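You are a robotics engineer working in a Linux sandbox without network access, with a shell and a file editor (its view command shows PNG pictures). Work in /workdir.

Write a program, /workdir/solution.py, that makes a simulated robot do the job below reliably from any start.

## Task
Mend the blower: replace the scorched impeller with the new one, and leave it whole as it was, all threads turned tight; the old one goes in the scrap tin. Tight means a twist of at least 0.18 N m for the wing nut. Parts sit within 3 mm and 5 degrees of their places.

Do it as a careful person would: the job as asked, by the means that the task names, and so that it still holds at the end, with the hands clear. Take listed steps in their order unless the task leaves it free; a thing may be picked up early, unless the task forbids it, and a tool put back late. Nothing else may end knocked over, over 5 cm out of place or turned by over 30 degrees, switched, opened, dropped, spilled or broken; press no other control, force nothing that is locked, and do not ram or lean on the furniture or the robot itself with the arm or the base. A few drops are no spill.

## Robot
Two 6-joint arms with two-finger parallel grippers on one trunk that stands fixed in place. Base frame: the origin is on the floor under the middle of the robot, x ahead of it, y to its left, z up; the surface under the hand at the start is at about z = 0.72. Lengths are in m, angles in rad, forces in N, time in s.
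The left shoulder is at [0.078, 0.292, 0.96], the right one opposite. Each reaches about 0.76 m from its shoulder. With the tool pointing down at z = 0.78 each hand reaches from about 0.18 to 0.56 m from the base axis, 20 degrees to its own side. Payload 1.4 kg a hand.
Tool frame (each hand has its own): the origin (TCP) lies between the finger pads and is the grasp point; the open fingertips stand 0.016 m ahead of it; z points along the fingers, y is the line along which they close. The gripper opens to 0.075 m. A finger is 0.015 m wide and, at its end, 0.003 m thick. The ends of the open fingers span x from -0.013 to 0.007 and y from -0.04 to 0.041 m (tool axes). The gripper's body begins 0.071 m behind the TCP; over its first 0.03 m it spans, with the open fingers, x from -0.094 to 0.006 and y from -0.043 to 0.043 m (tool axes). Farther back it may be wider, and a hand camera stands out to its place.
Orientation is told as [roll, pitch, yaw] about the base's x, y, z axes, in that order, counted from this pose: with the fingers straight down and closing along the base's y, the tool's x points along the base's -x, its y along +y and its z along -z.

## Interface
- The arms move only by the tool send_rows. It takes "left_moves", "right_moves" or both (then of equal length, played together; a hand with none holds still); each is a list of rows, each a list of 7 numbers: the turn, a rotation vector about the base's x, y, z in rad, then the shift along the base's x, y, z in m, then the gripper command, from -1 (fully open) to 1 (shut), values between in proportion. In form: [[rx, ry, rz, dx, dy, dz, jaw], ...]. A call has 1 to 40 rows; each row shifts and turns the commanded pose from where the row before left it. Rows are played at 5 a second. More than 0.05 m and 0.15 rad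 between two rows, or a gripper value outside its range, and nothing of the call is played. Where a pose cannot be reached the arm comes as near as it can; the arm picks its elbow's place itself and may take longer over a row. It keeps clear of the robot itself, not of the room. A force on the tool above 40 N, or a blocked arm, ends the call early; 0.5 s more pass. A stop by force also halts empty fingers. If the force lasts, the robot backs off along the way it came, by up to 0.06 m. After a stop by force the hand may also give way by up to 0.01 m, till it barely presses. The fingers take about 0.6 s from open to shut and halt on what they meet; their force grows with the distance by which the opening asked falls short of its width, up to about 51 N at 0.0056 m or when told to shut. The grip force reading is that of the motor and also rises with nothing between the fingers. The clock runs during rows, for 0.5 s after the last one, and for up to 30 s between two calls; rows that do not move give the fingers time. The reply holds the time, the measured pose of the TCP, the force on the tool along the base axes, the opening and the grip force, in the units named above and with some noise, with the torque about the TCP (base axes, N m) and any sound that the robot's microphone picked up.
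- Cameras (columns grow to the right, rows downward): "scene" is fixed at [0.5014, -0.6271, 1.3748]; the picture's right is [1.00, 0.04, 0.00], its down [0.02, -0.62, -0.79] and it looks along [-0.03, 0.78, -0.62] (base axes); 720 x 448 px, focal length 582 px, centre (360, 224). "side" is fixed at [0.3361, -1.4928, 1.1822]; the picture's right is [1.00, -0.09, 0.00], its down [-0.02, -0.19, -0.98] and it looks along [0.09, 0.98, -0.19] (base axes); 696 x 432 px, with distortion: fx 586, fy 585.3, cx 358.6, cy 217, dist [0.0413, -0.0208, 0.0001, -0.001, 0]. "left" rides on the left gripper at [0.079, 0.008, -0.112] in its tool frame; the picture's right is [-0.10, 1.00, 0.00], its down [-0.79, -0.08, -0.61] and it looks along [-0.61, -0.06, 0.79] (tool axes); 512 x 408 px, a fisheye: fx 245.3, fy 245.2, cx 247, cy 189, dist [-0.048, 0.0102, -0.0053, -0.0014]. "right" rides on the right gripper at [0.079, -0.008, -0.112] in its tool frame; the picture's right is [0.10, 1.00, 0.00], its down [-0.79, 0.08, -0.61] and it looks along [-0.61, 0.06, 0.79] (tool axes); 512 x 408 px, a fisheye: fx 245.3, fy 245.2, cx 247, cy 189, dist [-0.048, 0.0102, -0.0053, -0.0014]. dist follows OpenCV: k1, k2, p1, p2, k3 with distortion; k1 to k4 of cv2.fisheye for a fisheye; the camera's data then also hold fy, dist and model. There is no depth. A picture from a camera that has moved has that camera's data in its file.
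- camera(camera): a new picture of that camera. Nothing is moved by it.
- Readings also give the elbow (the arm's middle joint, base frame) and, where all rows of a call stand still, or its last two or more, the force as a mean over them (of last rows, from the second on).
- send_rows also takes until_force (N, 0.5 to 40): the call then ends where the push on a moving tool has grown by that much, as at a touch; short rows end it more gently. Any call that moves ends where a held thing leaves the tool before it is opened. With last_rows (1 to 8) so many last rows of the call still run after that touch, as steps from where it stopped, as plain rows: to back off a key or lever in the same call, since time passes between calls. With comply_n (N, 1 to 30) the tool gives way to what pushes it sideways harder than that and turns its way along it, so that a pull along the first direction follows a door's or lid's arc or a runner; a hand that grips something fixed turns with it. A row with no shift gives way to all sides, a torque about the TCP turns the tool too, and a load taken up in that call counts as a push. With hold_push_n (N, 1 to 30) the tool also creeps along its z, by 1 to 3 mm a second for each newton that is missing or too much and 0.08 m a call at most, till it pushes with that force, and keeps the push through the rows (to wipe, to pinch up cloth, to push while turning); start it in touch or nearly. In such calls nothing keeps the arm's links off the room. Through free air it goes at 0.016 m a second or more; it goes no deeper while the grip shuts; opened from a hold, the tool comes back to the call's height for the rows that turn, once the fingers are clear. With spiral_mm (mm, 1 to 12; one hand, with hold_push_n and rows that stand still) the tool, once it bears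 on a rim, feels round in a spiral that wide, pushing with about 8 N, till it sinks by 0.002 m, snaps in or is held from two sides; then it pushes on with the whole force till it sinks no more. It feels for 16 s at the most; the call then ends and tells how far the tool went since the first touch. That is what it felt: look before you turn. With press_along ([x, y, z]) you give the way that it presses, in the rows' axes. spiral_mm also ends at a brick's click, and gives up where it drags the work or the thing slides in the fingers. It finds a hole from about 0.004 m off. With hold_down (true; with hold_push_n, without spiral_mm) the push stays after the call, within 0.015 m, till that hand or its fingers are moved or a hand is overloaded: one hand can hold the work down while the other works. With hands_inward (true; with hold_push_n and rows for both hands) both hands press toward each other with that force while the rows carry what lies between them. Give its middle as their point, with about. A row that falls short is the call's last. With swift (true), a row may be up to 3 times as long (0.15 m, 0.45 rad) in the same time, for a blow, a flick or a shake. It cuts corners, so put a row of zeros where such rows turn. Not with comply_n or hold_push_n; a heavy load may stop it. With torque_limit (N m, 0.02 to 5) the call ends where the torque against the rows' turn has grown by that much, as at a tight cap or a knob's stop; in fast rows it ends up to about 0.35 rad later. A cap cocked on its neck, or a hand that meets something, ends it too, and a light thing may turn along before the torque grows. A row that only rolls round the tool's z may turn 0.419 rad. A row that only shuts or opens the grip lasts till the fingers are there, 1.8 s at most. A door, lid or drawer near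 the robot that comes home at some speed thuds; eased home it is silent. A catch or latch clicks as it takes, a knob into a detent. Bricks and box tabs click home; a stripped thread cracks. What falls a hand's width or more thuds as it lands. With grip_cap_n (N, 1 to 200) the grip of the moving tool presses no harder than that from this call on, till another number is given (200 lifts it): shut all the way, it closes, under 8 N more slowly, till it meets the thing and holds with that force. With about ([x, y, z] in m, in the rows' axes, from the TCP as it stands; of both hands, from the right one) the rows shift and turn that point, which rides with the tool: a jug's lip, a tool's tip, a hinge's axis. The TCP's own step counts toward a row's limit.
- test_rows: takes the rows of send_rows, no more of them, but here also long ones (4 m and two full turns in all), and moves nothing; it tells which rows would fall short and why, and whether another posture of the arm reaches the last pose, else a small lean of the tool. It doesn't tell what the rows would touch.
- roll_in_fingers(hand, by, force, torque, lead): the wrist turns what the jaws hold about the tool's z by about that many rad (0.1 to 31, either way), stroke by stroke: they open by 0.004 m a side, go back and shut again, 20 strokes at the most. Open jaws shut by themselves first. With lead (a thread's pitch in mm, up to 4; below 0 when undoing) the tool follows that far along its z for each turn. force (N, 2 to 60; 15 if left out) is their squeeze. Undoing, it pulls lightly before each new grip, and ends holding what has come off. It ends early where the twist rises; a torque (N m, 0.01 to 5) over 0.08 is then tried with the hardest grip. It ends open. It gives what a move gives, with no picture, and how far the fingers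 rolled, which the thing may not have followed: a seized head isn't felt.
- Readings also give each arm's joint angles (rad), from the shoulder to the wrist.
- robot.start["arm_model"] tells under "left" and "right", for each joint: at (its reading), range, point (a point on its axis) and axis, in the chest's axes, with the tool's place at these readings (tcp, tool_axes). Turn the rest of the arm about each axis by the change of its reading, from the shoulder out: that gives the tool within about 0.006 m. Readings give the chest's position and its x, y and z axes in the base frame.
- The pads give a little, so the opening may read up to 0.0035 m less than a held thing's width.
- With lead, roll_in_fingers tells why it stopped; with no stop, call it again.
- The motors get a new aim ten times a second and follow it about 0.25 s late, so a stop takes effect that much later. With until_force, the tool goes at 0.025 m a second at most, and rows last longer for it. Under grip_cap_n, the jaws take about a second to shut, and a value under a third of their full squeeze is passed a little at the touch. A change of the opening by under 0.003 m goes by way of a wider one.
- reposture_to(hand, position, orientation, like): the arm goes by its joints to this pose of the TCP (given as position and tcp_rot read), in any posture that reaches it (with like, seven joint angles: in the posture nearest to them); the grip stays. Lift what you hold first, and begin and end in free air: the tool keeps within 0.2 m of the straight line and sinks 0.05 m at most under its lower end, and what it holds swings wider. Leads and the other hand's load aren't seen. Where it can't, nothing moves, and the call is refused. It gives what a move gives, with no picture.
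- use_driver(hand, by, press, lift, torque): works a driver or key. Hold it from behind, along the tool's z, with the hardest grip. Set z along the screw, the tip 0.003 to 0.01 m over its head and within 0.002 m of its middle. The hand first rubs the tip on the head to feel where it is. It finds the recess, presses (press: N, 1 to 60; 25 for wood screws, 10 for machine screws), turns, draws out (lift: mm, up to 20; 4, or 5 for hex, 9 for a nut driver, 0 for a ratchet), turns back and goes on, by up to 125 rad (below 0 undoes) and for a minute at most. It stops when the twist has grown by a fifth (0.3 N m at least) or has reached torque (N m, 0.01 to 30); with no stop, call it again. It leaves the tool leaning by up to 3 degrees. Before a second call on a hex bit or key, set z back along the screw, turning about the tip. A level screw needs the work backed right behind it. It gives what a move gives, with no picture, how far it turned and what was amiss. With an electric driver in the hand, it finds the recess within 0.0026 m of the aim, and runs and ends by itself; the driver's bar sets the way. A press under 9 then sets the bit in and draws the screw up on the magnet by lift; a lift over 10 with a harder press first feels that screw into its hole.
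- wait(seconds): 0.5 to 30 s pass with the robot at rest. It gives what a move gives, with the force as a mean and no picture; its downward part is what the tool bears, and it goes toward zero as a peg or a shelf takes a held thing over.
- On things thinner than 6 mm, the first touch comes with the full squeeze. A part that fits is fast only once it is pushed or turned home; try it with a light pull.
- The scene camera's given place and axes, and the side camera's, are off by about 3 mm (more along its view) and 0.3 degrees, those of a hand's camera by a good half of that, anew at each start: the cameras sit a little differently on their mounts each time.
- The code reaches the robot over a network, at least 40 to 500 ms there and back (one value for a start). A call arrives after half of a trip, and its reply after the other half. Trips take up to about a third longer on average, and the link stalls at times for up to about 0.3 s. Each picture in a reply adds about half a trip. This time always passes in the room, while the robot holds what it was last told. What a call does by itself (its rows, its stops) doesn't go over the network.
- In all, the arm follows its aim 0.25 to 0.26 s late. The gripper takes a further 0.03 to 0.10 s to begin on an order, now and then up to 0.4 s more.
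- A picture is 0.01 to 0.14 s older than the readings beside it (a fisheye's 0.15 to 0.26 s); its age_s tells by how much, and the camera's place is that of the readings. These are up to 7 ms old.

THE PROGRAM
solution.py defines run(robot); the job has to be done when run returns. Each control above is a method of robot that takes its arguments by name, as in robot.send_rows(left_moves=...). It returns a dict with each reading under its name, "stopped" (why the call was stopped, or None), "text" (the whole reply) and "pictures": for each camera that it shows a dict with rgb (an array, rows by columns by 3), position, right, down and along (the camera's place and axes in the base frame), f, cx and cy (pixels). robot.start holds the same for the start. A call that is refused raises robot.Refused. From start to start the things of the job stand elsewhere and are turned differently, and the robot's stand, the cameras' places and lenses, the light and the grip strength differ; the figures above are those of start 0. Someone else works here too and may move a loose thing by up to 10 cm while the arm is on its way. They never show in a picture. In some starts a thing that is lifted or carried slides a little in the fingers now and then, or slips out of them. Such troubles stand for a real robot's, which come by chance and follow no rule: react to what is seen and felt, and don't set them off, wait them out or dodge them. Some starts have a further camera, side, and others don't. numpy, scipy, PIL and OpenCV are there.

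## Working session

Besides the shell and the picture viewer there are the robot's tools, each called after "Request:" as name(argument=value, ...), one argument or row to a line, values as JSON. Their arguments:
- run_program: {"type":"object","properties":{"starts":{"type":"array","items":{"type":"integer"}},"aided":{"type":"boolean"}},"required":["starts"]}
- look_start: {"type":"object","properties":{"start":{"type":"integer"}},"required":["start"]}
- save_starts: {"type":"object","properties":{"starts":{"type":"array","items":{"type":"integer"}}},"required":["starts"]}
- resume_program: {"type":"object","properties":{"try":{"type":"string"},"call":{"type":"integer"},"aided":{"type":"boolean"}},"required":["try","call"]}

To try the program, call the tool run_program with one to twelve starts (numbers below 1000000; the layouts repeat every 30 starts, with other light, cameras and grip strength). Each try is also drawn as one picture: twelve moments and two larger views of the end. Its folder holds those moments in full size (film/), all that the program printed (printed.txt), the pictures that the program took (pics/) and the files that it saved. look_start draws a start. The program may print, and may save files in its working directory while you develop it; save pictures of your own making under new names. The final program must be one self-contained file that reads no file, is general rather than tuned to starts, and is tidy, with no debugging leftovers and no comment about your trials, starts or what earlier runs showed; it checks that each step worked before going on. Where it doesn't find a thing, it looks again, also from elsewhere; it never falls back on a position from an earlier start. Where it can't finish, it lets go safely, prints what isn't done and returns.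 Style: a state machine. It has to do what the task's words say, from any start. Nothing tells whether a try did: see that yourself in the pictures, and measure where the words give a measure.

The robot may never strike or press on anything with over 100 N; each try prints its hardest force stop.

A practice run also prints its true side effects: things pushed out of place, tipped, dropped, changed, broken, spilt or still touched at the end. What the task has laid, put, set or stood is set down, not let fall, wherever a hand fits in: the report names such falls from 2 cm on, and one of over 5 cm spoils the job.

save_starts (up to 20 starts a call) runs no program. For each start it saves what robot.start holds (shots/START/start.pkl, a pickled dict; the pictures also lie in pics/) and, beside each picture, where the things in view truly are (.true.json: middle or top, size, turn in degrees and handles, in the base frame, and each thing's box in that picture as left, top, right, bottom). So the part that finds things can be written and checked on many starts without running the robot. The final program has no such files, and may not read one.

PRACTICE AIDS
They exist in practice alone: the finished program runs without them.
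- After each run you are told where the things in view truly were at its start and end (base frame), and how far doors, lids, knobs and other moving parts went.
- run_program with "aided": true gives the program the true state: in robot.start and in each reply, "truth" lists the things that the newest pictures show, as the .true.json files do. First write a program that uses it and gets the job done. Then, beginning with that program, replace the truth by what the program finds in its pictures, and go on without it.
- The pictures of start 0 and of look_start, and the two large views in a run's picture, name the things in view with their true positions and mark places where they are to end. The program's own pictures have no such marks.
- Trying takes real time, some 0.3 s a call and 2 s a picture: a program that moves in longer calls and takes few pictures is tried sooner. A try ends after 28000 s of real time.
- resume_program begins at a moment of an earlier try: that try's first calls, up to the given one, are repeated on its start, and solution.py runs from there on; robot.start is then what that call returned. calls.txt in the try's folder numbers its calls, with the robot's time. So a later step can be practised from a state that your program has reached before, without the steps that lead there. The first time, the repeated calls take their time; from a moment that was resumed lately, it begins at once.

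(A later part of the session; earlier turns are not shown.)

```bash
cd /workdir; cat src/g_hand.py
```

```text
# ---------------------------------------------------------------- handling parts

TIP_CORNER = np.array([0.005, 0, 0.016])
PECKS = [(0, 0), (0, 0)] + [(radius * np.cos(angle), radius * np.sin(angle)) for radius in (0.0022, 0.004)
                            for angle in np.radians([0, 180, 60, 240, 120, 300])]


class Hand:
    """Picks parts up, sets them down and fits them."""

    def __init__(self, arm, eyes):
        self.arm, self.eyes, self.width = arm, eyes, 0.0

    def feel_cover(self):
        """Touches the cover, which tells where the fingertips are in the camera's view."""
        arm, eyes = self.arm, self.eyes
        corners = [np.array([x, y, 0.074]) for x in (-0.051, 0.051) for y in (-0.03, 0.03)]
        corner = min(corners, key=lambda corner: norm(carry(eyes.blower.pose, corner) - arm.base))
        arm.follow([0.02])
        for height in (0.03, 0.012):
            point = carry(eyes.blower.pose, corner)
            goal = hand_at(point, arm.bearing(point), 0.3)
            self.eyes.travel(above(goal, height))
            eyes.see_blower()
        met = arm.descend(goal)
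        if met is None or met > 0.008 or not eyes.see_blower():
            raise Trouble('the cover was not felt where it was seen')
        arm.calibration.feel(TIP_CORNER, 0.074)
        arm.go(above(goal, 0.03))

    def easiest(self, poses):
        """Of several poses of the tool, the one in reach with the most room and the least roll."""
        poses = [pose for pose in poses if self.arm.reaches(pose) and self.arm.reaches(above(pose, 0.03), 0)]
        if not poses:
            return None
        room = self.eyes.table.hand_room(np.array([carry(pose, HAND) for pose in poses]))
        best = np.argmax(room - 0.01 * abs(np.array([self.arm.roll(pose) for pose in poses])))
        return poses[best] if room[best] > -0.5 else None

    def grip_for(self, part, leans):
        pose = self.eyes.where(part)
        if slant(pose) < 0.09:
            pose = levelled(pose)
        askews = (0, -0.25, 0.25) if part in self.eyes.nuts else (0,)
        for lean, askew in product((*leans, 0.1, -0.1, 0.7, -0.35, 0.9), askews):
            grip = hand_at(part.grip.height * UP, part.grip.turn + askew, lean)
            goal = self.easiest([alike @ grip for alike in part.alike(pose)])
            if goal is not None:
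                return goal
        raise Trouble(f'the {part.name} is out of reach')

    def approach(self, part, leans):
        """Brings the open fingers just above a part, following it if it has moved; returns the grip's pose."""
        self.arm.follow([part.grip.opening])
        height = 0.06
        for _ in range(6):
            self.eyes.travel(above(self.grip_for(part, leans), height))
            moved = self.eyes.find(part)
            goal = self.grip_for(part, leans)
            if height < 0.03 and moved < 0.005 and abs(wrap(tool_yaw(goal) - tool_yaw(self.arm.pose()))) < 0.2:
                return goal
            height = 0.06 if moved > 0.015 else 0.021
        raise Trouble(f'the {part.name} could not be followed')

    def pick(self, part, leans=(0.2, 0.35, 0.5)):
        arm, grip = self.arm, part.grip
        goal = self.approach(part, leans)
        arm.go(above(goal, 0.014), step=0.01)
        arm.settle(above(goal, 0.014))
        if grip.ledge is not None:
            gap = carry(goal, TIP_CORNER)[2] - self.eyes.where(part)[2, 3] - grip.ledge
            met = arm.descend(above(goal, -gap))
            if met is None or met > 0.008:
                raise Trouble(f'the {part.name} was not felt where it was seen')
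            goal = above(goal, met)
            if part.state == 'loose':
                part.pose = above(part.pose, met)
        level = self.eyes.where(part)[2, 3]
        arm.go(goal, step=0.008)
        if norm(arm.miss()) > 0.006:
            raise Trouble(f'the fingers met something at the {part.name}')
        arm.settle(goal)
        if self.eyes.find(part) > 0.005:
            raise Trouble(f'the {part.name} has moved')
        if part.state == 'loose':
            self.eyes.set_height(part, level)
        if abs(arm.shut() - grip.width) > 0.003:
            raise Trouble(f'the grip on the {part.name} missed')
        self.take_over(part)
        self.lift(part, 0.045)

    def take_over(self, part):
        """Notes that a part now moves with the hand, midway between the fingers."""
        local = inv(self.arm.pose()) @ self.eyes.where(part)
        local[1, 3] -= carry(local, part.grip.height * UP)[1]
        part.state, part.pose, self.width = 'held', inv(self.arm.calibration.seat) @ local, self.arm.read('width')

    def holds(self):
        return abs(self.arm.read('width') - self.width) < 0.004

    def lift(self, part, height):
        arm, start = self.arm, self.arm.pose()
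        arm.go(arm.nearest(above(start, height)), step=0.008)
        if not self.holds():
            raise Trouble(f'the {part.name} did not come along')
        if arm.miss()[2] < -0.015:
            arm.go(start, step=0.008)
            self.let_go(part)
            raise Trouble(f'the {part.name} is stuck')
        self.eyes.look()

    def rise(self, height):
        self.arm.go(self.arm.nearest(above(self.arm.pose(), height)), step=0.015)

    def withdraw(self):
        """Opens the fingers and rises clear of everything."""
        here = self.arm.nearest(self.arm.pose(), 0)
        self.arm.follow([here, min(self.arm.read('width') + 0.03, 0.075)])
        self.rise(max(0.02, TRAVEL + 0.016 - here[2, 3]))

    def holding(self, part, pose):
        """The tool's pose that puts the held part in this one."""
        return pose @ inv(self.arm.calibration.seat @ part.pose)

    def putting(self, part, pose):
        """The tool's pose that puts the held part in this pose, the same way round if that is feasible."""
        goals = [self.holding(part, alike) for alike in part.alike(pose)]
        goal = self.easiest(goals[:1] if part.period > 1 else goals)
        goal = self.easiest(goals) if goal is None else goal
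        if goal is None:
            raise Trouble(f'the place for the {part.name} is out of reach')
        return goal

    def let_go(self, part, wider=0.02):
        """Eases the push on a held part that rests on something, and opens the fingers."""
        arm = self.arm
        here = arm.pose()
        arm.follow([here, here])
        part.state, part.pose = 'loose', self.eyes.where(part)
        arm.follow([min(arm.read('width') + wider, 0.075)])

    def set_down(self, part):
        arm, spot = self.arm, self.eyes.spot_for(part)
        if part in self.eyes.nuts:
            spot = spot @ flat(0, 0, 0, -wrap(tool_yaw(self.holding(part, np.eye(4))), np.pi) / 2)
        self.eyes.travel(above(self.putting(part, spot), 0.04))
        self.eyes.look()
        met = arm.descend(self.putting(part, spot), 0.016)
        if met is None or met > 0.014 or not self.holds():
            self.eyes.shunned.append((part, spot))
            part.spot = None
            raise Trouble(f'the {part.name} did not come to rest on the table')
        self.let_go(part)
        self.rise(0.06)

    def set_down_here(self, part):
        """Lowers a held part on whatever is below it."""
        if self.arm.descend(above(self.arm.pose(), TABLE - self.eyes.where(part)[2, 3]), 0.016) is None:
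            raise Trouble(f'there is nothing under the {part.name}')
        self.let_go(part)

    def over_tin(self, part):
        """The tool's pose that rests the held part in the tin, tilted as little as the arm's reach allows."""
        middle = self.eyes.tin.pose[:3, 3]
        bearing = self.arm.bearing(middle)
        upright = self.holding(part, np.eye(4))
        sideways = flat(0, 0, 0, bearing - np.pi / 2 - tool_yaw(upright))
        for inset, tilt in product((0.012, 0.024), np.arange(0.2, 0.86, 0.05)):
            pose = frame(rot(-tilt * towards(bearing + np.pi / 2)), middle - inset * tilt / 0.7 * towards(bearing))
            pose = pose @ sideways
            goal = self.holding(part, above(pose, TABLE + 0.004 - carry(pose, part.corners)[:, 2].min()))
            if self.arm.reaches(goal, 0.012) and self.arm.reaches(above(goal, 0.05)):
                return goal
        raise Trouble('the scrap tin is out of reach')

    def scrap(self, part):
        arm = self.arm
        for _ in range(3):
            self.eyes.travel(above(self.over_tin(part), 0.05))
            if self.eyes.find(self.eyes.tin) < 0.015:
                break
        goal = self.over_tin(part)
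        arm.go(above(goal, 0.04), step=0.015)
        met = arm.descend(goal, 0.024)
        if met is None or met > 0.018 or not self.holds():
            raise Trouble(f'the {part.name} did not come to rest in the tin')
        self.let_go(part, 0.016)
        part.pose = flat(*part.pose[:2, 3], TABLE + 0.004, 0)
        arm.go(shift(*-0.04 * arm.pose()[:3, 2] + 0.02 * UP) @ arm.pose(), step=0.015)

    def fit(self, part):
        """Lowers a held part into its place on the blower, trying beside it where it does not go in."""
        arm, eyes = self.arm, self.eyes
        clear = 0.03 if part is eyes.new else 0.019
        self.eyes.travel(above(self.putting(part, eyes.blower.pose @ part.home), clear + 0.025))
        if not eyes.see_blower():
            raise Trouble('the blower is not where it was')
        for x, y in PECKS:
            for step in (0.012, 0.004):
                goal = self.putting(part, eyes.blower.pose @ shift(y, x, 0) @ part.home)
                arm.go(above(goal, clear), step=step)
                if step > 0.01:
                    eyes.see_blower()
            arm.settle(above(goal, clear))
            arm.link.heard = ''
            met = arm.descend(goal)
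            if part is eyes.new and met is not None and met < 0.008:
                arm.go(above(goal, met - 0.016), step=0.004, learn=False)
                met = arm.pose()[2, 3] - goal[2, 3] if 'snap' in arm.link.heard else None
            elif part is eyes.new and met is not None and met < 0.022:
                eyes.set_height(part, eyes.blower.pose[2, 3] + SHAFT_TOP)
            if not self.holds():
                raise Trouble(f'the {part.name} slipped')
            if met is not None and met < 0.0045:
                self.let_go(part)
                self.rise(0.05)
                return
            arm.go(above(arm.pose(), 0.015), step=0.008)
        raise Trouble(f'the {part.name} does not go into its place')


# ---------------------------------------------------------------- turning wing nuts

class Spanner:
    """Turns wing nuts stroke by stroke; a nut's pose keeps count of its height and of its wings' way."""

    OPEN, TIGHT = 0.046, 0.4
    STROKES = [(np.pi, 0.3, 0.012), (np.pi / 2, 0.3, 0.012), (np.pi / 2, 0.4, 0.01), (np.pi / 2, 0.5, 0.004)]

    def __init__(self, arm, eyes, hand):
        self.arm, self.eyes, self.hand = arm, eyes, hand
        self.trim = 0.0

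    def stroke_for(self, nut):
        """The longest stroke, and the hand's lean for it, that the arm reaches at a nut's stud."""
        foot = (self.eyes.blower.pose @ nut.home)[:3, 3]
        bearing = self.arm.bearing(foot)
        for span, lean, margin in self.STROKES:
            ends = product((bearing - span / 2 - 0.06, bearing + span / 2 + 0.06), (foot, foot + 0.02 * UP))
            if all(self.arm.reaches(hand_at(point, yaw, lean), margin) for yaw, point in ends):
                return span, lean
        raise Trouble('a wing nut is out of reach')

    def swing(self, nut, angle, rise, step, **options):
        """Turns the hand about a nut's stud; returns whether a torque limit stopped it."""
        stud, start = (self.eyes.blower.pose @ nut.home)[:3, 3], self.arm.goal
        poses = [above(turned(start, stud, angle * s), rise * s) for s in easing(abs(angle) / step)]
        with suppress(Slip):
            return self.arm.follow(poses, swift=step > 0.15, **options)
        return False

    def note(self, nut, angle=0.0):
        """Counts a turn of a gripped nut, and takes its wings' way from the fingers' opening."""
        wings = tool_yaw(self.arm.pose()) + (np.pi / 2 if self.arm.read('width') > 0.02 else 0)
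        height = np.clip(nut.pose[2, 3] + angle / (2 * np.pi) * PITCH, nut.home[2, 3], FREE_NUT)
        nut.pose = flat(*nut.home[:2, 3], height, wings - heading(self.eyes.blower.pose))

    def grip_pose(self, nut, way):
        span, lean = self.stroke_for(nut)
        pose = self.eyes.where(nut)
        limit = self.arm.bearing(pose[:3, 3]) - way * (span / 2 + 0.06)
        tips = max(nut.home[2, 3] + nut.grip.height, nut.pose[2, 3] + 0.0014) + self.trim
        return hand_at(carry(self.eyes.blower.pose, [*nut.home[:2, 3], tips]),
                       limit + way * (way * (heading(pose) - limit) % span), lean)

    def has_hold(self, nut):
        """Whether the fingers are on a nut's boss or on its wing tips."""
        width = self.arm.read('width')
        return abs(width - nut.grip.width) < 0.003 or abs(width - 0.033) < 0.004

    def grip(self, nut, way):
        """Takes hold of a nut on its stud, for a stroke that way."""
        arm, widths = self.arm, []
        for twist in (0, 0, np.pi / 4, np.pi / 4, np.pi / 4, np.pi / 4):
            goal, here = self.grip_pose(nut, way), arm.pose()
            arm.follow([here, self.OPEN])
            if apart(goal, here) > 0.015:
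                for height in (0.05, 0.022):
                    self.eyes.travel(above(self.grip_pose(nut, way), height))
                    if not self.eyes.see_blower() and height > 0.03:
                        raise Trouble('the blower is not where it was')
                arm.go(above(self.grip_pose(nut, way), 0.004), step=0.008)
            else:
                arm.follow([above(here, 0.002), above(here, 0.004)])
                self.swing(nut, arm.roll(goal) - arm.roll(here), goal[2, 3] - here[2, 3], 0.3)
            self.eyes.see_blower()
            goal = self.grip_pose(nut, way)
            arm.go(goal, step=0.004)
            arm.settle(goal)
            widths.append(arm.shut())
            if self.has_hold(nut):
                return self.note(nut)
            self.trim = np.clip(self.trim + 0.0008 * np.sign(widths[-1] - nut.grip.width), -0.0025, 0.0025)
            nut.pose = nut.pose @ flat(0, 0, 0, twist)
        if max(widths) < 0.008:
            nut.state, nut.pose, self.trim = 'loose', self.eyes.where(nut), 0.0
            raise Trouble('a wing nut is gone from its stud')
        raise Trouble('the fingers find no hold on a wing nut')

    def turn(self, nut, angle, step=0.13, **options):
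        """Turns a gripped nut; returns whether a torque limit stopped it."""
        before = self.arm.roll(self.arm.pose())
        stopped = self.swing(nut, angle, angle / (2 * np.pi) * PITCH, step, **options)
        if nut.state == 'fitted':
            self.note(nut, self.arm.roll(self.arm.pose()) - before)
        return stopped

    def room(self, nut, way):
        """How far the hand can still turn that way."""
        return self.stroke_for(nut)[0] / 2 - way * self.arm.roll(self.arm.goal)

    def comes_free(self):
        """Tries a gripped nut with a light pull."""
        here = self.arm.pose()
        with suppress(Slip):
            self.arm.go(above(here, 0.01), step=0.005, learn=False)
        if self.hand.holds() and self.arm.pose()[2, 3] - here[2, 3] > 0.005:
            return True
        self.arm.follow([here, here])
        return False

    def stays_on(self, nut):
        """Whether a nut that was in the hand stays on its stud; from then on it counts as fitted."""
        pose = inv(self.eyes.blower.pose) @ self.eyes.where(nut)
        if apart(pose, nut.home) > 0.007 or pose[2, 3] > FREE_NUT + 0.012 or (self.hand.holds() and self.comes_free()):
            return False
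        nut.state, nut.pose = 'fitted', flat(*nut.home[:2, 3], FREE_NUT - PITCH / 2 * self.hand.holds(), heading(pose))
        return True

    def undo(self, nut):
        """Unscrews a nut and lifts it off."""
        for _ in range(int(9 * 2 * np.pi / self.stroke_for(nut)[0])):
            self.grip(nut, 1)
            self.turn(nut, self.room(nut, 1), 0.13 if nut.pose[2, 3] < nut.home[2, 3] + 0.0003 else 0.3)
            if nut.pose[2, 3] > FREE_NUT - 0.0007 and self.has_hold(nut):
                self.hand.take_over(nut)
                if not self.stays_on(nut):
                    self.hand.lift(nut, 0.02)
                    return
        raise Trouble('a wing nut does not come off')

    def start(self, nut):
        """Sets a held nut on its stud and turns it till the thread takes."""
        arm, eyes, span = self.arm, self.eyes, self.stroke_for(nut)[0]

        def on_stud(x=0.0, y=0.0):
            stud = carry(eyes.blower.pose, [*nut.home[:2, 3], FREE_NUT])
            yaw = arm.bearing(stud) + span / 2
            upright = self.hand.holding(nut, np.eye(4))
            return flat(*stud, yaw) @ flat(x, y, 0, -tool_yaw(upright)) @ upright

        self.eyes.travel(above(on_stud(), 0.035))
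        if not eyes.see_blower():
            raise Trouble('the blower is not where it was')
        for x, y in PECKS:
            arm.go(above(on_stud(x, y), 0.011), step=0.01)
            eyes.see_blower()
            goal = on_stud(x, y)
            arm.go(above(goal, 0.006), step=0.004)
            arm.settle(above(goal, 0.006))
            met = arm.descend(goal, 0.004)
            if met is not None and -0.003 < met < 0.004:
                arm.follow([above(goal, min(met, 0.001) - 0.004)] * 2)
                self.turn(nut, -span)
                if self.stays_on(nut):
                    return
                self.swing(nut, span, 0.002, 0.3)
            else:
                arm.go(above(arm.pose(), 0.012), step=0.006)
            if not self.hand.holds():
                raise Trouble('a wing nut slipped')
        raise Trouble('a wing nut does not take its thread')

    def draws_tight(self, nut):
        """Turns a gripped nut on in short steps; returns whether two twists running show that it is tight."""
        twists = []
        while self.room(nut, -1) > 0 and (len(twists) < 2 or max(twists[-2:]) > 0.2):
            self.turn(nut, -0.12)
            twists.append(abs(self.arm.read('moment')[2]))
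            if len(twists) > 1 and min(twists[-2:]) >= self.TIGHT:
                return True
        return False

    def stroke_ends_tight(self, nut):
        while self.turn(nut, -self.room(nut, -1), torque_limit=0.2):
            if self.draws_tight(nut):
                return True
            if self.room(nut, -1) < 0.1:
                break
        return False

    def tighten(self, nut):
        """Screws a nut down till the twist shows that it is tight."""
        for _ in range(int(9 * 2 * np.pi / self.stroke_for(nut)[0])):
            self.grip(nut, -1)
            if self.stroke_ends_tight(nut):
                break
        else:
            raise Trouble('a wing nut does not get tight')
        if nut.pose[2, 3] > nut.home[2, 3] + 2 * PITCH:
            self.undo(nut)
            raise Trouble('a wing nut binds before it is down')
        print(f'The wing nut is tight, at a twist of {abs(self.arm.read("moment")[2]):.2f} N m.')
        here = self.arm.pose()
        self.arm.follow([here, here, self.OPEN])
        self.hand.rise(0.04)
```

```bash
cd /workdir; cat src/c_arm.py
```

```text
# ---------------------------------------------------------------- an arm's kinematics and their errors

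JOINTS = [0, 1, 3, 4, 5, 6]


class Chain:
    """The six moving joints of one arm, as its motors see them."""

    def __init__(self, start, hand):
        model = start['arm_model'][hand]
        chest = frame(np.array(start['chest axes']).T, start['chest position'])
        self.zero = np.array(model['at'])[JOINTS]
        self.limits = np.array(model['range'])[JOINTS].T
        self.points = carry(chest, model['point'])[JOINTS]
        axes = np.array(model['axis'])[JOINTS] @ chest[:3, :3].T
        self.axes = axes / np.linalg.norm(axes, axis=1, keepdims=True)
        self.tool = frame(orthonormal(chest[:3, :3] @ np.array(model['tool_axes']).T), carry(chest, model['tcp']))

    def links(self, q):
        """The tool's pose, and each joint's axis and a point on it."""
        R, p, axes, points = np.eye(3), np.zeros(3), [], []
        for axis, point, angle in zip(self.axes, self.points, q - self.zero):
            axes.append(R @ axis)
            points.append(R @ point + p)
            R = R @ rot(axis * angle)
            p = points[-1] - R @ point
        return frame(R, p) @ self.tool, np.array(axes), np.array(points)

    def pose(self, q):
        return self.links(q)[0]

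    def jacobian(self, q):
        T, axes, points = self.links(q)
        return T, np.vstack([axes.T, cross(axes, T[:3, 3] - points).T])

    def solve(self, goal, q):
        """Joint angles for a pose, from a seed; None if there are none nearby."""
        for _ in range(30):
            T, J = self.jacobian(q)
            miss = np.r_[rotvec(goal[:3, :3] @ T[:3, :3].T), goal[:3, 3] - T[:3, 3]]
            if abs(miss).max() < 1e-5:
                return q
            step = np.linalg.solve(J.T @ J + 1e-6 * np.eye(6), J.T @ miss)
            q = q + step * min(1, 0.4 / abs(step).max())
        return None

    def loads(self, q):
        """Rough gravity torques at the joints."""
        T, axes, points = self.links(q)
        centres = np.array([points[1:3].mean(0), points[2:4].mean(0), points[3:5].mean(0), points[5],
                            carry(T, [-0.035, 0, -0.1])])
        weights = -9.8 * np.array([1.2, 1.0, 0.45, 0.4, 0.9]) * (np.arange(5) + 2 > np.arange(6)[:, None])
        levers = np.einsum('jm,jmk->jk', weights, centres[None] - points[:, None])
        return (cross(levers, UP) * axes).sum(1)


class Calibration:
    """A Kalman filter for where an arm truly is, fed by its camera's views of the blower.

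    Its state: joint offsets, sag under load, play (which fades as the arm moves on), the
    camera's seat on the hand, and the blower's pose.
    """

    OFFSET, SAG, PLAY, SEAT, BLOWER = (slice(6 * i, 6 * i + 6) for i in range(5))
    PLAY_SPREAD = np.array([2, 2, 2, 4, 5, 5]) / 1000

    def __init__(self, chain, mount):
        self.chain, self.mount = chain, mount
        self.origin, self.seen_from = np.eye(4), chain.zero
        self.forget()

    def forget(self):
        self.state = np.zeros(30)
        self.spread = np.diag(np.r_[[0.025] * 6, 0, 0.002, 0.003, 0.012, 0.02, 0.02, self.PLAY_SPREAD,
                                    [0.003] * 3, 0.0012, 0.0012, 0.002, np.zeros(6)] ** 2)

    def place_blower(self, pose, distance, angle):
        self.origin = pose
        self.state[self.BLOWER] = self.spread[self.BLOWER] = self.spread[:, self.BLOWER] = 0
        self.spread[self.BLOWER, self.BLOWER] = np.diag(np.r_[1e-4, 1e-4, angle, distance, distance, 1e-3] ** 2)

    @property
    def blower(self):
        return self.origin @ exp6(self.state[self.BLOWER])

    @property
    def seat(self):
        return self.mount @ exp6(self.state[self.SEAT])

    def kept(self, q):
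        return np.exp(-abs(q - self.seen_from).max() / 0.6)

    def bend(self, q):
        """True joint angles less those read."""
        x = self.state
        return x[self.OFFSET] + x[self.SAG] * self.chain.loads(q) + x[self.PLAY] * self.kept(q)

    def move_to(self, q):
        kept = 0.9 * self.kept(q)
        self.state[self.PLAY] *= kept
        self.spread[self.PLAY] *= kept
        self.spread[:, self.PLAY] *= kept
        self.spread[self.PLAY, self.PLAY] += np.diag((1 - kept ** 2) * self.PLAY_SPREAD ** 2)
        self.spread[self.BLOWER, self.BLOWER] += np.diag([0, 0, 5e-4, 5e-5, 5e-5, 0]) ** 2
        self.seen_from = q

    def tool(self, state):
        """The tool in the blower's axes."""
        q = self.seen_from
        true = q + state[self.OFFSET] + state[self.SAG] * self.chain.loads(q) + state[self.PLAY]
        return inv(self.origin @ exp6(state[self.BLOWER])) @ self.chain.pose(true)

    def view(self, state):
        """The blower in the camera's axes."""
        return inv(self.tool(state) @ self.mount @ exp6(state[self.SEAT]))

    def observe(self, fitter, reach):
        """Fits the blower's edges and takes the result in; returns the share that fits, or 0 if too few do."""
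        expected = self.view(self.state)
        J = np.array([log6(inv(expected) @ self.view(self.state + d)) for d in np.eye(30) * 1e-5]).T / 1e-5
        spread = J @ self.spread @ J.T + np.eye(6) * 1e-8
        T, information, good, seen = fitter.fit(expected, spread, reach)
        if good < max(30, 0.33 * seen):
            return 0
        weight = np.linalg.inv(spread)
        gain = self.spread @ J.T @ weight
        for _ in range(3):
            self.state = self.state + gain @ log6(inv(self.view(self.state)) @ T)
        self.spread = self.spread - gain @ (spread - np.linalg.inv(information + weight)) @ gain.T
        return good / seen

    def feel(self, point, height):
        """Takes in that a point of the tool touches the blower at this height."""
        now, *moved = [carry(self.tool(self.state + d), point)[2] for d in np.eye(31, 30, -1) * 1e-5]
        slope = (np.array(moved) - now) / 1e-5
        gain = self.spread @ slope / (slope @ self.spread @ slope + 0.0003 ** 2)
        self.state = self.state + gain * (height - now)
        self.spread = self.spread - np.outer(gain, slope @ self.spread)


# ---------------------------------------------------------------- moving an arm

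class Trouble(Exception):
    """A step did not work."""


class Slip(Trouble):
    """The fingers have lost their hold."""


class Link:
    """The robot, with its newest readings."""

    def __init__(self, robot):
        self.robot, self.readings = robot, robot.start
        self.gains = colour_gains(np.float32(robot.start['pictures']['left']['rgb']))
        self.heard = ''

    def call(self, name, **arguments):
        try:
            reply = getattr(self.robot, name)(**arguments)
        except self.robot.Refused as refusal:
            raise Trouble(f'the robot refused: {refusal}') from None
        if 'left_position' in reply:
            self.readings = reply
        self.heard += str(reply.get('heard', ''))
        return reply

    def picture(self, camera):
        return Picture(self.call('camera', camera=camera)['pictures'][camera], self.gains)


def jaw_for(width):
    return float(np.clip(1 - 2 * width / 0.075, -1, 1))


def easing(steps):
    """Shares of a way of so many full steps, slowing down toward its end."""
    shares = np.cumsum([1.0] * max(1, int(np.ceil(steps - 0.6))) + [0.45, 0.15])
    return shares / shares[-1]


class Friction:
    """A Kalman filter for how far the joints trail their commands, fed by free moves.

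    Its state: the error of the command that is kept track of (a turn and a shift), each
    joint's steady lag, and its drag, which counts along the way that it has last moved.
    """

    ERROR = np.array([3, 3, 3, 1, 1, 1]) / 1000
    NOISE = np.array([3, 4, 6, 5, 4, 4]) / 1000

    def __init__(self):
        self.state = np.r_[np.zeros(6), 0, -4, -3, 0, 0, 0, 3.5, 12.5, 7, 5.5, 5.5, 6] / 1000
        self.spread = np.diag(np.r_[np.zeros(6), [0.002] * 12] ** 2)

    def unsettle(self, amount):
        self.spread[:6, :6] += np.diag((amount * self.ERROR) ** 2)

    @staticmethod
    def shares(loads):
        """The shoulder's drag grows with its load."""
        return np.array([1, 0.4 + 0.06 * loads[1], 1, 1, 1, 1])

    def lag_and_drag(self, loads):
        return self.state[6:12], np.maximum(self.state[12:], 0.001) * self.shares(loads)

    def learn(self, trailing, jacobian, loads, way, moved):
        """Takes in how far the joints that have moved trail; returns the tracked command's error."""
        self.spread += np.diag(np.r_[0.3 * self.ERROR, [0.0003] * 6, [0.00015] * 6] ** 2)
        H = np.hstack([np.linalg.inv(jacobian), np.eye(6), np.diag(way * self.shares(loads))])[moved]
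        spread = H @ self.spread @ H.T + np.diag(self.NOISE[moved] ** 2)
        gain, most = self.spread @ H.T @ np.linalg.inv(spread), 2.5 * np.sqrt(np.diag(spread))
        state = self.state + gain @ np.clip(trailing[moved] - H @ self.state, -most, most)
        self.state, self.spread = np.r_[np.zeros(6), state[6:]], self.spread - gain @ H @ self.spread
        return state[:6]


class Arm:
    """Moves one arm through true poses, adding to each command what friction takes away."""

    def __init__(self, link, hand):
        self.link, self.hand = link, hand
        start = link.robot.start
        self.chain = Chain(start, hand)
        self.base = self.chain.points[0] * [1, 1, 0]
        self.calibration = Calibration(self.chain, inv(self.read_pose()) @ Picture(start['pictures'][hand]).pose)
        self.friction, self.jaw = Friction(), jaw_for(self.read('width'))
        self.start_over(2)

    def start_over(self, doubt):
        """Takes the robot's command to be where the arm is, as it is after a stop."""
        self.command, self.commanded, self.goal = self.read_pose(), self.joints(), self.pose()
        self.way = np.zeros(6)
        self.friction.unsettle(doubt)

    def read(self, name):
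        return self.link.readings[f'{self.hand}_{name}']

    def read_pose(self):
        roll, pitch, yaw = self.read('tcp_rot')
        return frame(rot(UP * yaw) @ rot([0, pitch, 0]) @ rot([roll, 0, 0]) @ TOOL_DOWN, self.read('position'))

    def joints(self):
        coarse = np.array(self.read('joint angles'))[JOINTS]
        fine = self.chain.solve(self.read_pose(), coarse)
        return coarse if fine is None else fine

    def pose(self):
        q = self.joints()
        return self.chain.pose(q + self.calibration.bend(q))

    def miss(self):
        return self.pose()[:3, 3] - self.goal[:3, 3]

    def bearing(self, point):
        return np.arctan2(point[1] - self.base[1], point[0] - self.base[0])

    def roll(self, pose):
        return wrap(tool_yaw(pose) - self.bearing(pose[:3, 3]))

    def posture(self, pose):
        """True joint angles for a pose, with the elbow up; None if there are none."""
        side = self.chain.axes[0, 2]
        seed = [side * self.bearing(pose[:3, 3]), 0.3, 1.3, 1.4, np.pi / 2, -side * self.roll(pose)]
        return self.chain.solve(pose, np.array(seed))

    def readings_at(self, true):
        """The joint readings that go with true angles; None if the joints cannot go there."""
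        if true is None:
            return None
        q = true - self.calibration.bend(true - self.calibration.bend(true))
        low, high = self.chain.limits
        return q if (q > low + 0.015).all() and (q < high - 0.015).all() and q[2] > 0.36 else None

    def reaches(self, pose, margin=0.006):
        farther = shift(*towards(self.bearing(pose[:3, 3])) * margin) @ pose
        return self.readings_at(self.posture(farther)) is not None and abs(self.roll(pose)) < 1.8

    def nearest(self, pose, margin=0.003):
        """The pose, moved straight toward or away from the shoulder till it is in reach."""
        way = towards(self.bearing(pose[:3, 3])) * (-1 if apart(pose, shift(*self.base)) > 0.28 else 1)
        poses = (shift(*way * length) @ pose for length in 0.25 * np.linspace(0, 1, 16) ** 2)
        return next((pose for pose in poses if self.reaches(pose, margin)), pose)

    def look(self):
        """A picture whose pose is the camera's true one, as far as that is known."""
        picture = self.link.picture(self.hand)
        self.calibration.move_to(self.joints())
        picture.hide_gripper(self.calibration.seat, self.read('width'))
        picture.pose = self.camera()
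        return picture

    def camera(self):
        return self.pose() @ self.calibration.seat

    def aim_at(self, pose):
        q = self.readings_at(self.posture(pose))
        if q is None:
            raise Trouble(f'a pose is out of the {self.hand} arm\'s reach')
        return q

    def follow(self, steps, learn=False, **options):
        """Plays poses; a number among them is a jaw opening, taken up while the tool stands still."""
        aims = [self.aim_at(step) if np.ndim(step) else None for step in steps]
        rows, resting, travel = [], self.joints(), np.zeros(6)
        for step, q in zip(steps, aims):
            if q is None:
                self.jaw = jaw_for(step)
                rows.append([0.0] * 6 + [self.jaw])
                continue
            lag, drag = self.friction.lag_and_drag(self.chain.loads(q))
            moves = abs(q - resting) > 0.0007
            self.way = np.where(moves, np.sign(q - resting), self.way)
            travel, resting = travel + abs(q - resting) * moves, np.where(moves, q, resting)
            slack = np.clip(self.commanded - resting - lag, -drag, drag)
            self.commanded = resting + lag + np.where(travel > 0, self.way * drag, slack)
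            rows += self.rows_to(self.chain.pose(self.commanded), options.get('swift'))
            self.goal = step
        stopped = self.send(rows, **options)
        if learn and travel.max() > 0.02:
            self.learn(travel > 0.02)
        return stopped

    def send(self, rows, **options):
        """Sends rows; returns whether the torque limit, if there is one, has ended them."""
        for i in range(0, len(rows), 40):
            reply = self.link.call('send_rows', **{f'{self.hand}_moves': rows[i:i + 40]}, **options)
            fault = reply['stopped'] or next((key for key in reply if 'out of reach' in key), None)
            if fault:
                self.start_over(8 if 'reach' in fault else 3)
                if 'torque_limit' in options and 'torque' in fault:
                    return True
                raise (Slip if 'left the tool' in fault else Trouble)(f'the {self.hand} arm was stopped: {fault}')
        return False

    def rows_to(self, command, swift=False):
        """Rows from the last command to this one, rounded as the robot rounds them."""
        spin, way = rotvec(command[:3, :3] @ self.command[:3, :3].T), command[:3, 3] - self.command[:3, 3]
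        parts = int(max(norm(way) / 0.049, norm(spin) / 0.148) / (3 if swift else 1)) + 1
        row = np.round(np.r_[spin, way] / parts, 4)
        self.command = frame(rot(row[:3] * parts) @ self.command[:3, :3], self.command[:3, 3] + row[3:] * parts)
        return [row.tolist() + [self.jaw]] * parts

    def learn(self, moved):
        q = self.joints()
        jacobian = self.chain.jacobian(q)[1]
        error = self.friction.learn(self.commanded - q, jacobian, self.chain.loads(q), self.way, moved)
        self.command = frame(rot(-error[:3]) @ self.command[:3, :3], self.command[:3, 3] - error[3:])
        self.commanded = self.commanded - np.linalg.solve(jacobian, error)

    def shut(self):
        """Closes the fingers; returns their opening."""
        with suppress(Slip):
            self.follow([0.0], grip_cap_n=45)
        return self.read('width')

    def glide(self, start, goal, step):
        """Poses on a straight line, turning the way that the joints allow."""
        begin, end = self.posture(start), self.posture(goal)
        if begin is None or end is None:
            raise Trouble(f'a pose is out of the {self.hand} arm\'s reach')
        way = goal[:3, 3] - start[:3, 3]
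        turn = max(abs(end - begin)[3:].max(), norm(rotvec(goal[:3, :3] @ start[:3, :3].T)))
        poses = [frame(self.chain.pose(begin + s * (end - begin))[:3, :3], start[:3, 3] + s * way)
                 for s in easing(max(norm(way) / step, turn / 0.13))]
        return [self.nearest(pose, 0) for pose in poses[:-1]] + [goal]

    def go(self, *goals, step=0.035, learn=True, **options):
        """Straight moves through the goals, which may include jaw openings."""
        steps, here = [], self.pose()
        for goal in goals:
            if np.ndim(goal):
                steps, here = steps + self.glide(here, goal, step), goal
            else:
                steps.append(goal)
        self.follow(steps + [here], learn, **options)

    def travel(self, goal, height):
        """Goes to a goal; unless that is close by, with the fingertips at this height or more on the way."""
        here, way = self.pose(), []
        if apart(here, goal) > 0.03 or abs(self.roll(here) - self.roll(goal)) > 0.5:
            rises = [(pose, height - carry(pose, TIP)[2]) for pose in (here, goal)]
            way = [self.nearest(above(pose, rise)) for pose, rise in rises if rise > 0.003]
        self.go(*way, goal)

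    def stretch(self, pose):
        """How far the arm is stretched out, from 0 to 1; the more, the softer it is and the coarser its steps."""
        return ramp(apart(pose, shift(*self.base)), 0.4, 0.51)

    def settle(self, goal):
        """Small corrections in free air, till the tool is as near to the goal as friction allows."""
        q, self.goal, within = self.aim_at(goal), goal, 0.0013 + 0.0008 * self.stretch(goal)
        levers = np.maximum(np.linalg.norm(self.chain.jacobian(q)[1][3:], axis=0), 0.1)
        (lag, drag), spent = self.friction.lag_and_drag(self.chain.loads(q)), 0.0
        for _ in range(7):
            miss = norm(self.miss())
            if miss < within or spent > 0.016:
                break
            short, spent = q - self.joints(), spent + min(miss, 0.005)
            moves, way = abs(short) * levers > 0.3 * within, np.sign(short)
            onward = self.commanded + short * min(1, 0.005 / miss) + way * 0.0005
            back = q + lag + way * drag * 0.7
            self.commanded = np.where(moves, np.where(way == self.way, onward, back), self.commanded)
            self.way = np.where(moves, way, self.way)
            self.send(self.rows_to(self.chain.pose(self.commanded)) + [[0.0] * 6 + [self.jaw]])

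    def descend(self, goal, depth=0.008):
        """Feels down to a goal and past it; returns how far above it the tool met something, or None."""
        height = level = self.pose()[2, 3] - goal[2, 3]
        track, lag, stall = [(level, height)], 0.0, 0.0055 + 0.003 * self.stretch(goal)
        while height > -depth:
            level -= 0.003 if lag > 0.002 else np.clip(level + 0.003, 0.004, 0.012)
            self.go(above(goal, level), step=0.006, learn=False)
            height = self.pose()[2, 3] - goal[2, 3]
            lag = height - level
            stalled = any(asked - level > stall and got - height < 0.002 for asked, got in track)
            if lag > 0.015 or (lag > 0.004 and stalled):
                return height
            track.append((level, height))
        return None
```

```bash
cd /workdir; cat src/h_job.py src/d_things.py; cat dev/audit.py; cat dev/w.py; cat dev/build.py
```

```text
# ---------------------------------------------------------------- the job

class Job:
    """The state machine; each state is a method that returns the next one, and trouble leads to `recover`."""

    TRIES = 7

    def __init__(self, robot):
        self.link = Link(robot)
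        self.arm = Arm(self.link, 'left')
        self.eyes = eyes = Eyes(self.arm)
        self.hand = Hand(self.arm, eyes)
        self.spanner = Spanner(self.arm, eyes, self.hand)
        stack = [eyes.cover, eyes.guard, *eyes.nuts]
        self.steps = ([(part, 'on the table') for part in stack[::-1]] + [(eyes.old, 'in the tin')]
                      + [(part, 'on the blower') for part in [eyes.new] + stack])
        self.state, self.failures, self.prepared = self.make_room, 0, False

    def run(self):
        while self.state:
            self.advance()

    def advance(self):
        try:
            self.state = self.state()
        except (Trouble, ValueError, cv2.error) as trouble:
            print(f'Trouble: {trouble}.')
            self.failures += 1
            self.state = self.recover if self.failures < self.TRIES else self.give_up

    def make_room(self):
        idle = Arm(self.link, 'right')
        idle.go(hand_at(idle.base + [0.16, 0, TABLE + 0.245], 0, 0))
        return self.calibrate

    def calibrate(self):
        self.arm.calibration.forget()
        self.prepared, self.spanner.trim = False, 0.0
        self.eyes.find_blower()
        self.hand.feel_cover()
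        return self.survey

    def survey(self):
        self.eyes.survey()
        self.prepared = True
        return self.take

    def take(self):
        part, place = self.steps[0]
        if part not in self.eyes.nuts:
            self.hand.pick(part)
        elif part.state == 'loose':
            self.hand.pick(part, [self.spanner.stroke_for(part)[1]])
        elif place == 'on the table':
            self.spanner.undo(part)
        return self.deliver

    def deliver(self):
        part, place = self.steps[0]
        if place == 'on the table':
            self.hand.set_down(part)
        elif place == 'in the tin':
            self.hand.scrap(part)
        elif part in self.eyes.nuts:
            if part.state == 'held':
                self.spanner.start(part)
            self.spanner.tighten(part)
        else:
            self.hand.fit(part)
        return self.check

    def check(self):
        (part, place), eyes = self.steps[0], self.eyes
        if place == 'on the table':
            eyes.find(part)
        elif place == 'in the tin':
            eyes.find(part)
            if not eyes.in_tin(part):
                raise Trouble(f'the {part.name} lies beside the tin')
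        elif part not in eyes.nuts:
            if not eyes.in_place(part):
                raise Trouble(f'the {part.name} does not sit in its place')
            part.state, part.pose = 'fitted', part.home
        return self.step_done

    def step_done(self):
        (part, place), self.failures = self.steps.pop(0), 0
        print(f'Done: the {part.name} is {place}.')
        return self.take if self.steps else self.finish

    def recover(self):
        """Gets the hand clear; after repeated trouble a part is gripped anew, or the arm calibrated anew."""
        eyes, hand, part = self.eyes, self.hand, self.eyes.held()
        if part in eyes.nuts and self.spanner.stays_on(part):
            part = None
        if part and not hand.holds():
            part.state, part.pose = 'loose', levelled(eyes.where(part))
        elif part:
            hand.rise(0.03)
            if self.failures % 2 == 0:
                hand.set_down(part)
            return self.look_again
        hand.withdraw()
        anew = not self.prepared or (self.failures == 3 and eyes.cover.state == 'fitted')
        return self.calibrate if anew else self.look_again

    def look_again(self):
        (part, place), eyes = self.steps[0], self.eyes
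        pictures = [picture for picture in eyes.views_of(eyes.blower) if eyes.see_blower(picture)]
        if not pictures:
            eyes.find_blower()
            eyes.survey()
        if place == 'in the tin':
            eyes.seek(eyes.tin, pictures)
        if part.state == 'loose':
            eyes.seek(part, pictures)
        if place == 'in the tin' and eyes.in_tin(part):
            return self.step_done
        return self.deliver if part.state == 'held' else self.take

    def give_up(self):
        part = self.eyes.held()
        for put in (self.hand.set_down, self.hand.set_down_here):
            if part and part.state == 'held' and self.hand.holds():
                with suppress(Trouble):
                    put(part)
        with suppress(Trouble):
            self.hand.withdraw()
        for part, place in self.steps:
            print(f'Not done: the {part.name} is not {place}.')
        return self.finish

    def finish(self):
        with suppress(Trouble):
            self.arm.travel(hand_at(self.arm.base + [0.22, 0, TABLE + 0.27], 0, 0), TRAVEL + 0.03)


def run(robot):
    Job(robot).run()


# ---------------------------------------------------------------- the things of the job

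TABLE = 0.72
STUD, STUD_TOP, SHAFT_TOP, FREE_NUT, PITCH = 0.072, 0.084, 0.062, 0.082, 0.001

Grip = namedtuple('Grip', 'turn height ledge width opening')
Grip.__doc__ = """The hand's yaw and the fingertips' height on a part, the height of a face that they can feel
for (or None), the part's width there and the opening to come with."""


class Thing:
    """What a thing looks like: shapes to fit, and bodies that show in its colour from afar."""

    def __init__(self, name, shapes, colour, period, bodies=None):
        self.name, self.shapes, self.colour, self.period = name, shapes, colour, period
        self.bodies = bodies or [shape.corners for shape in shapes if shape.colour]
        self.corners = np.vstack([shape.corners for shape in shapes])
        self.half = abs(self.corners).max(0)
        self.state, self.pose, self.may_tilt = 'loose', None, False

    def alike(self, pose):
        """The poses that look the same as this one, which is the first."""
        return [pose @ flat(0, 0, 0, turn) for turn in np.arange(0, 6.28, self.period)]

    def distance(self, pose, points):
        """How far points are from the box that holds the thing in this pose."""
        return np.linalg.norm(np.maximum(abs(carry(inv(pose), points)) - self.half, 0), axis=-1)

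    def same_way(self, pose, other):
        """The pose that looks like the one, and is turned most like the other."""
        return max(self.alike(pose), key=lambda pose: np.cos(heading(pose) - heading(other)))


class Part(Thing):
    """A thing that is handled.

    Its pose counts from the blower while it is 'fitted', from the camera while it is 'held',
    and from the base while it is 'loose'.
    """

    def __init__(self, name, shapes, colour, period, home, grip, bodies=None):
        super().__init__(name, shapes, colour, period, bodies)
        self.home, self.grip, self.may_tilt = home, grip, colour != 'grey'
        self.state, self.pose, self.spot = 'fitted', home, None


def make_blower():
    base, block = Box(0, 0.008, 0.105, 0.062, 'dark'), Box(0.007, 0.0435, 0.0852, 0.0453, 'blue')
    outlet = Placed(shift(0, -0.017, 0), Box(0.04, 0.068, 0.03, 0.013))
    shapes = [base, block, Drum(0.04, 0.069, 0.041), Rim(0.07, 0.0422, 'light'), Rim(0.07, -0.036, 'light'),
              *around(2, 0, Placed(flat(0, 0.07, 0, np.pi / 2), outlet)),
              *around(2, STUD, Drum(0.04, 0.069, 0.007), Rim(0.07, 0.0078, 'light'), Drum(0.07, STUD_TOP, 0.002))]
    return Thing('blower', shapes, 'blue or black', np.pi, [base.corners, Box(0, 0.074, 0.085, 0.044).corners])


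def make_tin():
    rim, bowl = Box(0.031, 0.034, 0.075, 0.06, 'orange'), Box(0, 0.031, 0.069, 0.054, 'orange')
    return Thing('scrap tin', [rim, bowl], 'red', np.pi, [np.vstack([rim.corners, bowl.corners])])


def make_nut(side):
    shapes = [Drum(0, 0.009, 0.007), Box(0.004, 0.018, 0.017, 0.002)]
    tops = [Rim(0.009, 0.007, None).corners]
    for x, edge in product((-1, 1), ([(0.006, 0.009), (0.012, 0.018)], [(0.012, 0.018), (0.016, 0.018)])):
        tops.append(np.array([[x * r, y, z] for r, z in edge for y in (-0.0015, 0.0015)]))
    return Part('wing nut', shapes, 'grey', np.pi, shift(side * STUD, 0, 0.076),
                Grip(0, 0.0022, 0, 0.013, 0.034), tops)


def make_guard():
    strap, top = Box(0, 0.002, 0.084, 0.011, 'any'), Rim(0.021, 0.029, 'grey')
    shapes = [strap, Drum(0, 0.021, 0.029, 'any'), top, *around(2, STUD, Rim(0.002, -0.003, 'any'))]
    bodies = [top.corners] + [end.corners for end in around(2, 0.057, Box(0, 0.002, 0.027, 0.011))]
    return Part('finger guard', shapes, 'grey', np.pi, shift(0, 0, 0.074),
                Grip(np.pi / 2, 0.0045, 0.002, 0.0577, 0.075), bodies)


def make_cover():
    shapes = [Box(0.0005, 0.0035, 0.0855, 0.0442, 'blue'), Drum(0.004, 0.018, 0.026),
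              *around(2, STUD, Rim(0.004, -0.003, 'any'))]
    return Part('fan cover', shapes, 'blue', np.pi, shift(0, 0, 0.07),
                Grip(np.pi / 2, 0.006, 0.004, 0.0514, 0.072))


def make_impeller(name, colour, edge, ledge):
    shapes = [Drum(0, 0.003, 0.032, edge), Drum(0.003, 0.039, 0.0075, edge), Rim(0.039, 0.0075, 'light'),
              *around(8, 0.0195, Box(0.003, 0.018, 0.012, 0.0012, edge), Box(0.0175, 0.0185, 0.01, 0.001, 'light'))]
    return Part(name, shapes, colour, np.pi / 4, shift(0, 0, 0.047), Grip(0, 0.027, ledge, 0.0142, 0.04))


def search(picture, thing, middle, reach, alone=False):
    """Where the thing may stand within reach of a middle, level with it: (score, pose), the best first."""
    size, found = max(thing.half[:2]), []
    turns = [flat(0, 0, 0, yaw) for yaw in np.arange(0, thing.period - 0.01, np.pi / 12)]
    for score, rough in matches(picture, thing.bodies, thing.colour, middle, reach, size / 16, turns, alone):
        if score < 0.3:
            break
        turns = [flat(0, 0, 0, heading(rough) + yaw) for yaw in np.linspace(-0.24, 0.24, 9)]
        found.append(matches(picture, thing.bodies, thing.colour, rough[:3, 3], size / 2, size / 36, turns)[0])
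    return sorted(found, key=first, reverse=True)


def doubt(tilt, yaw, place, height):
    return np.diag(np.array([tilt, tilt, yaw, place, place, height]) ** 2)
# dev: after the job, twists both nuts again and logs whether they truly move
import w
from w import *
def play(robot,**k):
    w.play(robot,**k);j=G['job'];s=j.spanner
    if j.steps: return
    for nut in j.eyes.nuts:
        try:
            j.eyes.travel(j.eyes.hover(j.eyes.where(nut)[:3,3],.14));j.eyes.see_blower();a=w.nut_truth(nut)
            nut.pose=flat(*nut.home[:3,3],rad(a[1]))
            for _ in range(2):
                s.grip(nut,-1);Ms=[]
                for _ in range(4):
                    if s.room(nut,-1)<0: break
                    s.turn(nut,-.12);Ms.append(s.arm.read('moment')[2])
                    if Ms[-1]>.35: break
                if len(Ms)>2 or max(Ms+[0])>.3: break
            j.eyes.look();out('AUDIT',a,'->',w.nut_truth(nut),Ms)
            here=s.arm.pose();s.arm.follow([here,here,s.OPEN]);s.hand.rise(.04)
        except Exception as e: out('AUDIT failed',repr(e))
# dev wrapper: logging, checkpoints, resume
from h import *
import h,traceback,functools
G={'n':0,'truth':[],'job':None}
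def out(*a): print(f"[{G['n']} {G['job'].link.readings['time_s']:.0f}]",*a)
def tr(name): return [t for t in G['truth'] if t['name']==name]
NAMES={'fan cover':'blue fan cover','new impeller':'impeller'}
def wrapm(cls,name,after):
    f=getattr(cls,name)
    @functools.wraps(f)
    def g(self,*a,**k):
        r=f(self,*a,**k)
        try: after(self,r,*a,**k)
        except Exception: traceback.print_exc(file=sys.stdout)
        return r
    setattr(cls,name,g)
def called(link,r,name,**k):
    G['n']+=1
    if 'truth' in r and name=='camera': G['truth']=r['truth']
    x=[l for l in r['text'].split('\n') if l.strip() and not l.startswith(('left_','right_','chest','time','left joints','right joints'))]
    if name!='camera' and (x or r['stopped']): out('   >',[y[:110] for y in x] or r['stopped'],'M',r['left_moment'],'w',r['left_width'])
    if 'grip_cap_n' in k: out('   grip',r['left_width'],r['left_grip_force'],'miss',mm(G['job'].arm.miss()),'tipB',tipB())
    if name=='camera':
        p=r['pictures']['left'];G['last']=({a:b for a,b in p.items() if a!='rgb'},np.asarray(p['rgb']))
def tipB():
    j=G['job']
    return mm(carry(inv(j.arm.calibration.blower)@j.arm.pose(),TIP))
def trueB():
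    if 'B' not in G:
        t=tr('blue fan cover')
        if not t: return None
        G['B']=flat(*t[0]['centre'][:2],.72,rad(t[0]['yaw']))
    j=G['job'];B=G['B']
    return B if np.cos(heading(B)-heading(j.arm.calibration.blower))>0 else B@flat(0,0,0,np.pi)
def versus(part):
    j=G['job'];B=trueB();ts=tr(NAMES.get(part.name,part.name))
    if B is None or not ts or part.pose is None: return ''
    E=inv(j.arm.calibration.blower)@j.eyes.where(part);Ts=[(inv(B)@tpose(t),t) for t in ts];T,t=min(Ts,key=lambda x:apart(x[0],E))
    return f"true {mm(T[:3,3])} yaw {np.degrees(heading(T)):.0f} tilt {t.get('tilt')} err {mm((E-T)[:3,3])} {np.degrees(wrap(heading(E)-heading(T),part.period)):.0f}deg slant {np.degrees(slant(E)):.1f}"
def looked(e,p):
    part=e.held();meta,rgb=G['last'];d=os.path.join('looks');os.makedirs(d,exist_ok=True)
    pickle.dump(dict(meta=meta,png=cv2.imencode('.png',rgb)[1],gains=e.arm.link.gains,pose=p.pose,tool=e.arm.pose(),seat=e.calibration.seat,width=e.arm.read('width'),B=e.calibration.blower,truth=G['truth'],parts=[(x.name,x.state,x.pose) for x in e.parts+[e.tin]]),open(f"{d}/{G['n']}.pkl",'wb'))
    if part: L=e.calibration.seat@part.pose;out('   held',part.name,'grip pt',mm(carry(L,part.grip.height*UP)),'ytilt',np.degrees(L[1,2]).round(1),versus(part))
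wrapm(Link,'call',called);wrapm(Eyes,'look',looked)
wrapm(Eyes,'find',lambda e,r,t:out('   find',t.name,t.state,mm(r),versus(t)))
wrapm(Arm,'descend',lambda a,r,*x:out('   met',None if r is None else mm(r),'miss',mm(a.miss()),'F',a.read('contact_force')))
wrapm(Spanner,'comes_free',lambda s,r:out('   free',r))
wrapm(Spanner,'turn',lambda s,r,nut,angle,*a,**k:out('   turn',round(np.degrees(angle)),r,'z',mm(nut.pose[2,3]) if nut.state=='fitted' else '','Mz',s.arm.read('moment')[2],'miss',mm(s.arm.miss()),'w',s.arm.read('width'),'trim',mm(s.trim),'M',s.arm.read('moment')[:2],'F',s.arm.read('contact_force'),'tip',tipB(),'yawB',round(np.degrees(wrap(tool_yaw(s.arm.pose())-heading(s.eyes.blower.pose),np.pi)))))
def nut_truth(nut):
    j=G['job'];c=(trueB()@nut.home)[:3,3];t=min(tr('wing nut'),key=lambda t:norm(c-t['centre']));b=tr('blue fan cover')
    return t['centre'][2],round(np.degrees(wrap(rad(t['yaw']-b[0]['yaw'])))) if b else None
wrapm(Spanner,'grip',lambda s,r,nut,way:G['truth'] and out('   NUT',*nut_truth(nut)))
wrapm(Eyes,'survey',lambda e,r:[out('   spot',p.name,mm(p.spot[:2,3]),round(np.degrees(heading(p.spot)))) for p in e.parts if p.spot is not None])
_obs=Calibration.observe
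def observe(c,fitter,reach):
    j=G['job'];t0=tipB();f=fitter.fit
    def spy(e,sp,*a,**k):
        fitter.res=f(e,sp,*a,**k);r=log6(inv(e)@fitter.res.pose);fitter.chi=r@np.linalg.solve(sp,r);return fitter.res
    fitter.fit=spy;ok=_obs(c,fitter,reach);d=tipB()-t0
    if not ok or abs(d).max()>2 or fitter.chi>25: out('   see',ok,int(fitter.res.good),fitter.res.seen,'chi',round(fitter.chi),'tip',tipB(),'corr',d.round(1))
    return ok
Calibration.observe=observe
_feel=Calibration.feel
def feel(c,*a): t0=tipB();_feel(c,*a);out('   feel corr',(tipB()-t0).round(1),'seat',mm(c.state[c.SEAT]))
Calibration.feel=feel
Link.__getstate__=lambda s:{k:v for k,v in s.__dict__.items() if k!='robot'}
def play(robot,resume=None,until=None,prepare=None):
    sys.stdout=open('out.txt','w',1)
    if resume:
        job,g=pickle.load(open(resume,'rb'));G.update(g);job.link.robot=robot
        if 'left_position' in robot.start: job.link.readings=robot.start
    else: job=Job(robot)
    G['job']=job
    if prepare: prepare(job)
    try:
        while job.state:
            s=job.state.__name__;out(s.upper(),*((job.steps[0][0].name,job.steps[0][1]) if job.steps else ()),len(job.steps))
            os.makedirs('ck',exist_ok=True);pickle.dump((job,{k:v for k,v in G.items() if k in('n','B','truth')}),open(f"ck/{G['n']}.pkl",'wb'))
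            if until and until(job): break
            job.advance()
    except Exception: traceback.print_exc(file=sys.stdout)
    out('END cpu',round(time.process_time()))
_send=Arm.send
def send(a,rows,**o):
    q0=a.joints();c=a.commanded.copy();goal=a.goal.copy();way=a.way.copy();tr_=a.friction.state[6:].reshape(2,6).T.copy()
    try: return _send(a,rows,**o)
    finally:
        if a.hand=='left':
            with open('sends.pkl','ab') as f: pickle.dump(dict(n=G['n'],who=[x.name for x in traceback.extract_stack()[-5:-1]],rows=len(rows),q0=q0,c=c,q=a.joints(),goal=goal,pose=a.pose(),way=way,trail=tr_,F=a.read('contact_force'),M=a.read('moment'),w=a.read('width'),g=a.read('grip_force')),f)
Arm.send=send
# build.py final|dev
import sys,glob
if sys.argv[1]=='dev':
    open('/workdir/solution.py','w').write("import sys\nsys.path.insert(0,'/workdir/dev')\nimport w\ndef run(robot): w.play(robot)\n")
else:
    open('/workdir/solution.py','w').write(open('/workdir/src/0_head.txt').read()+''.join(open(f).read() for f in sorted(glob.glob('/workdir/src/[a-y]_*.py'))))
```

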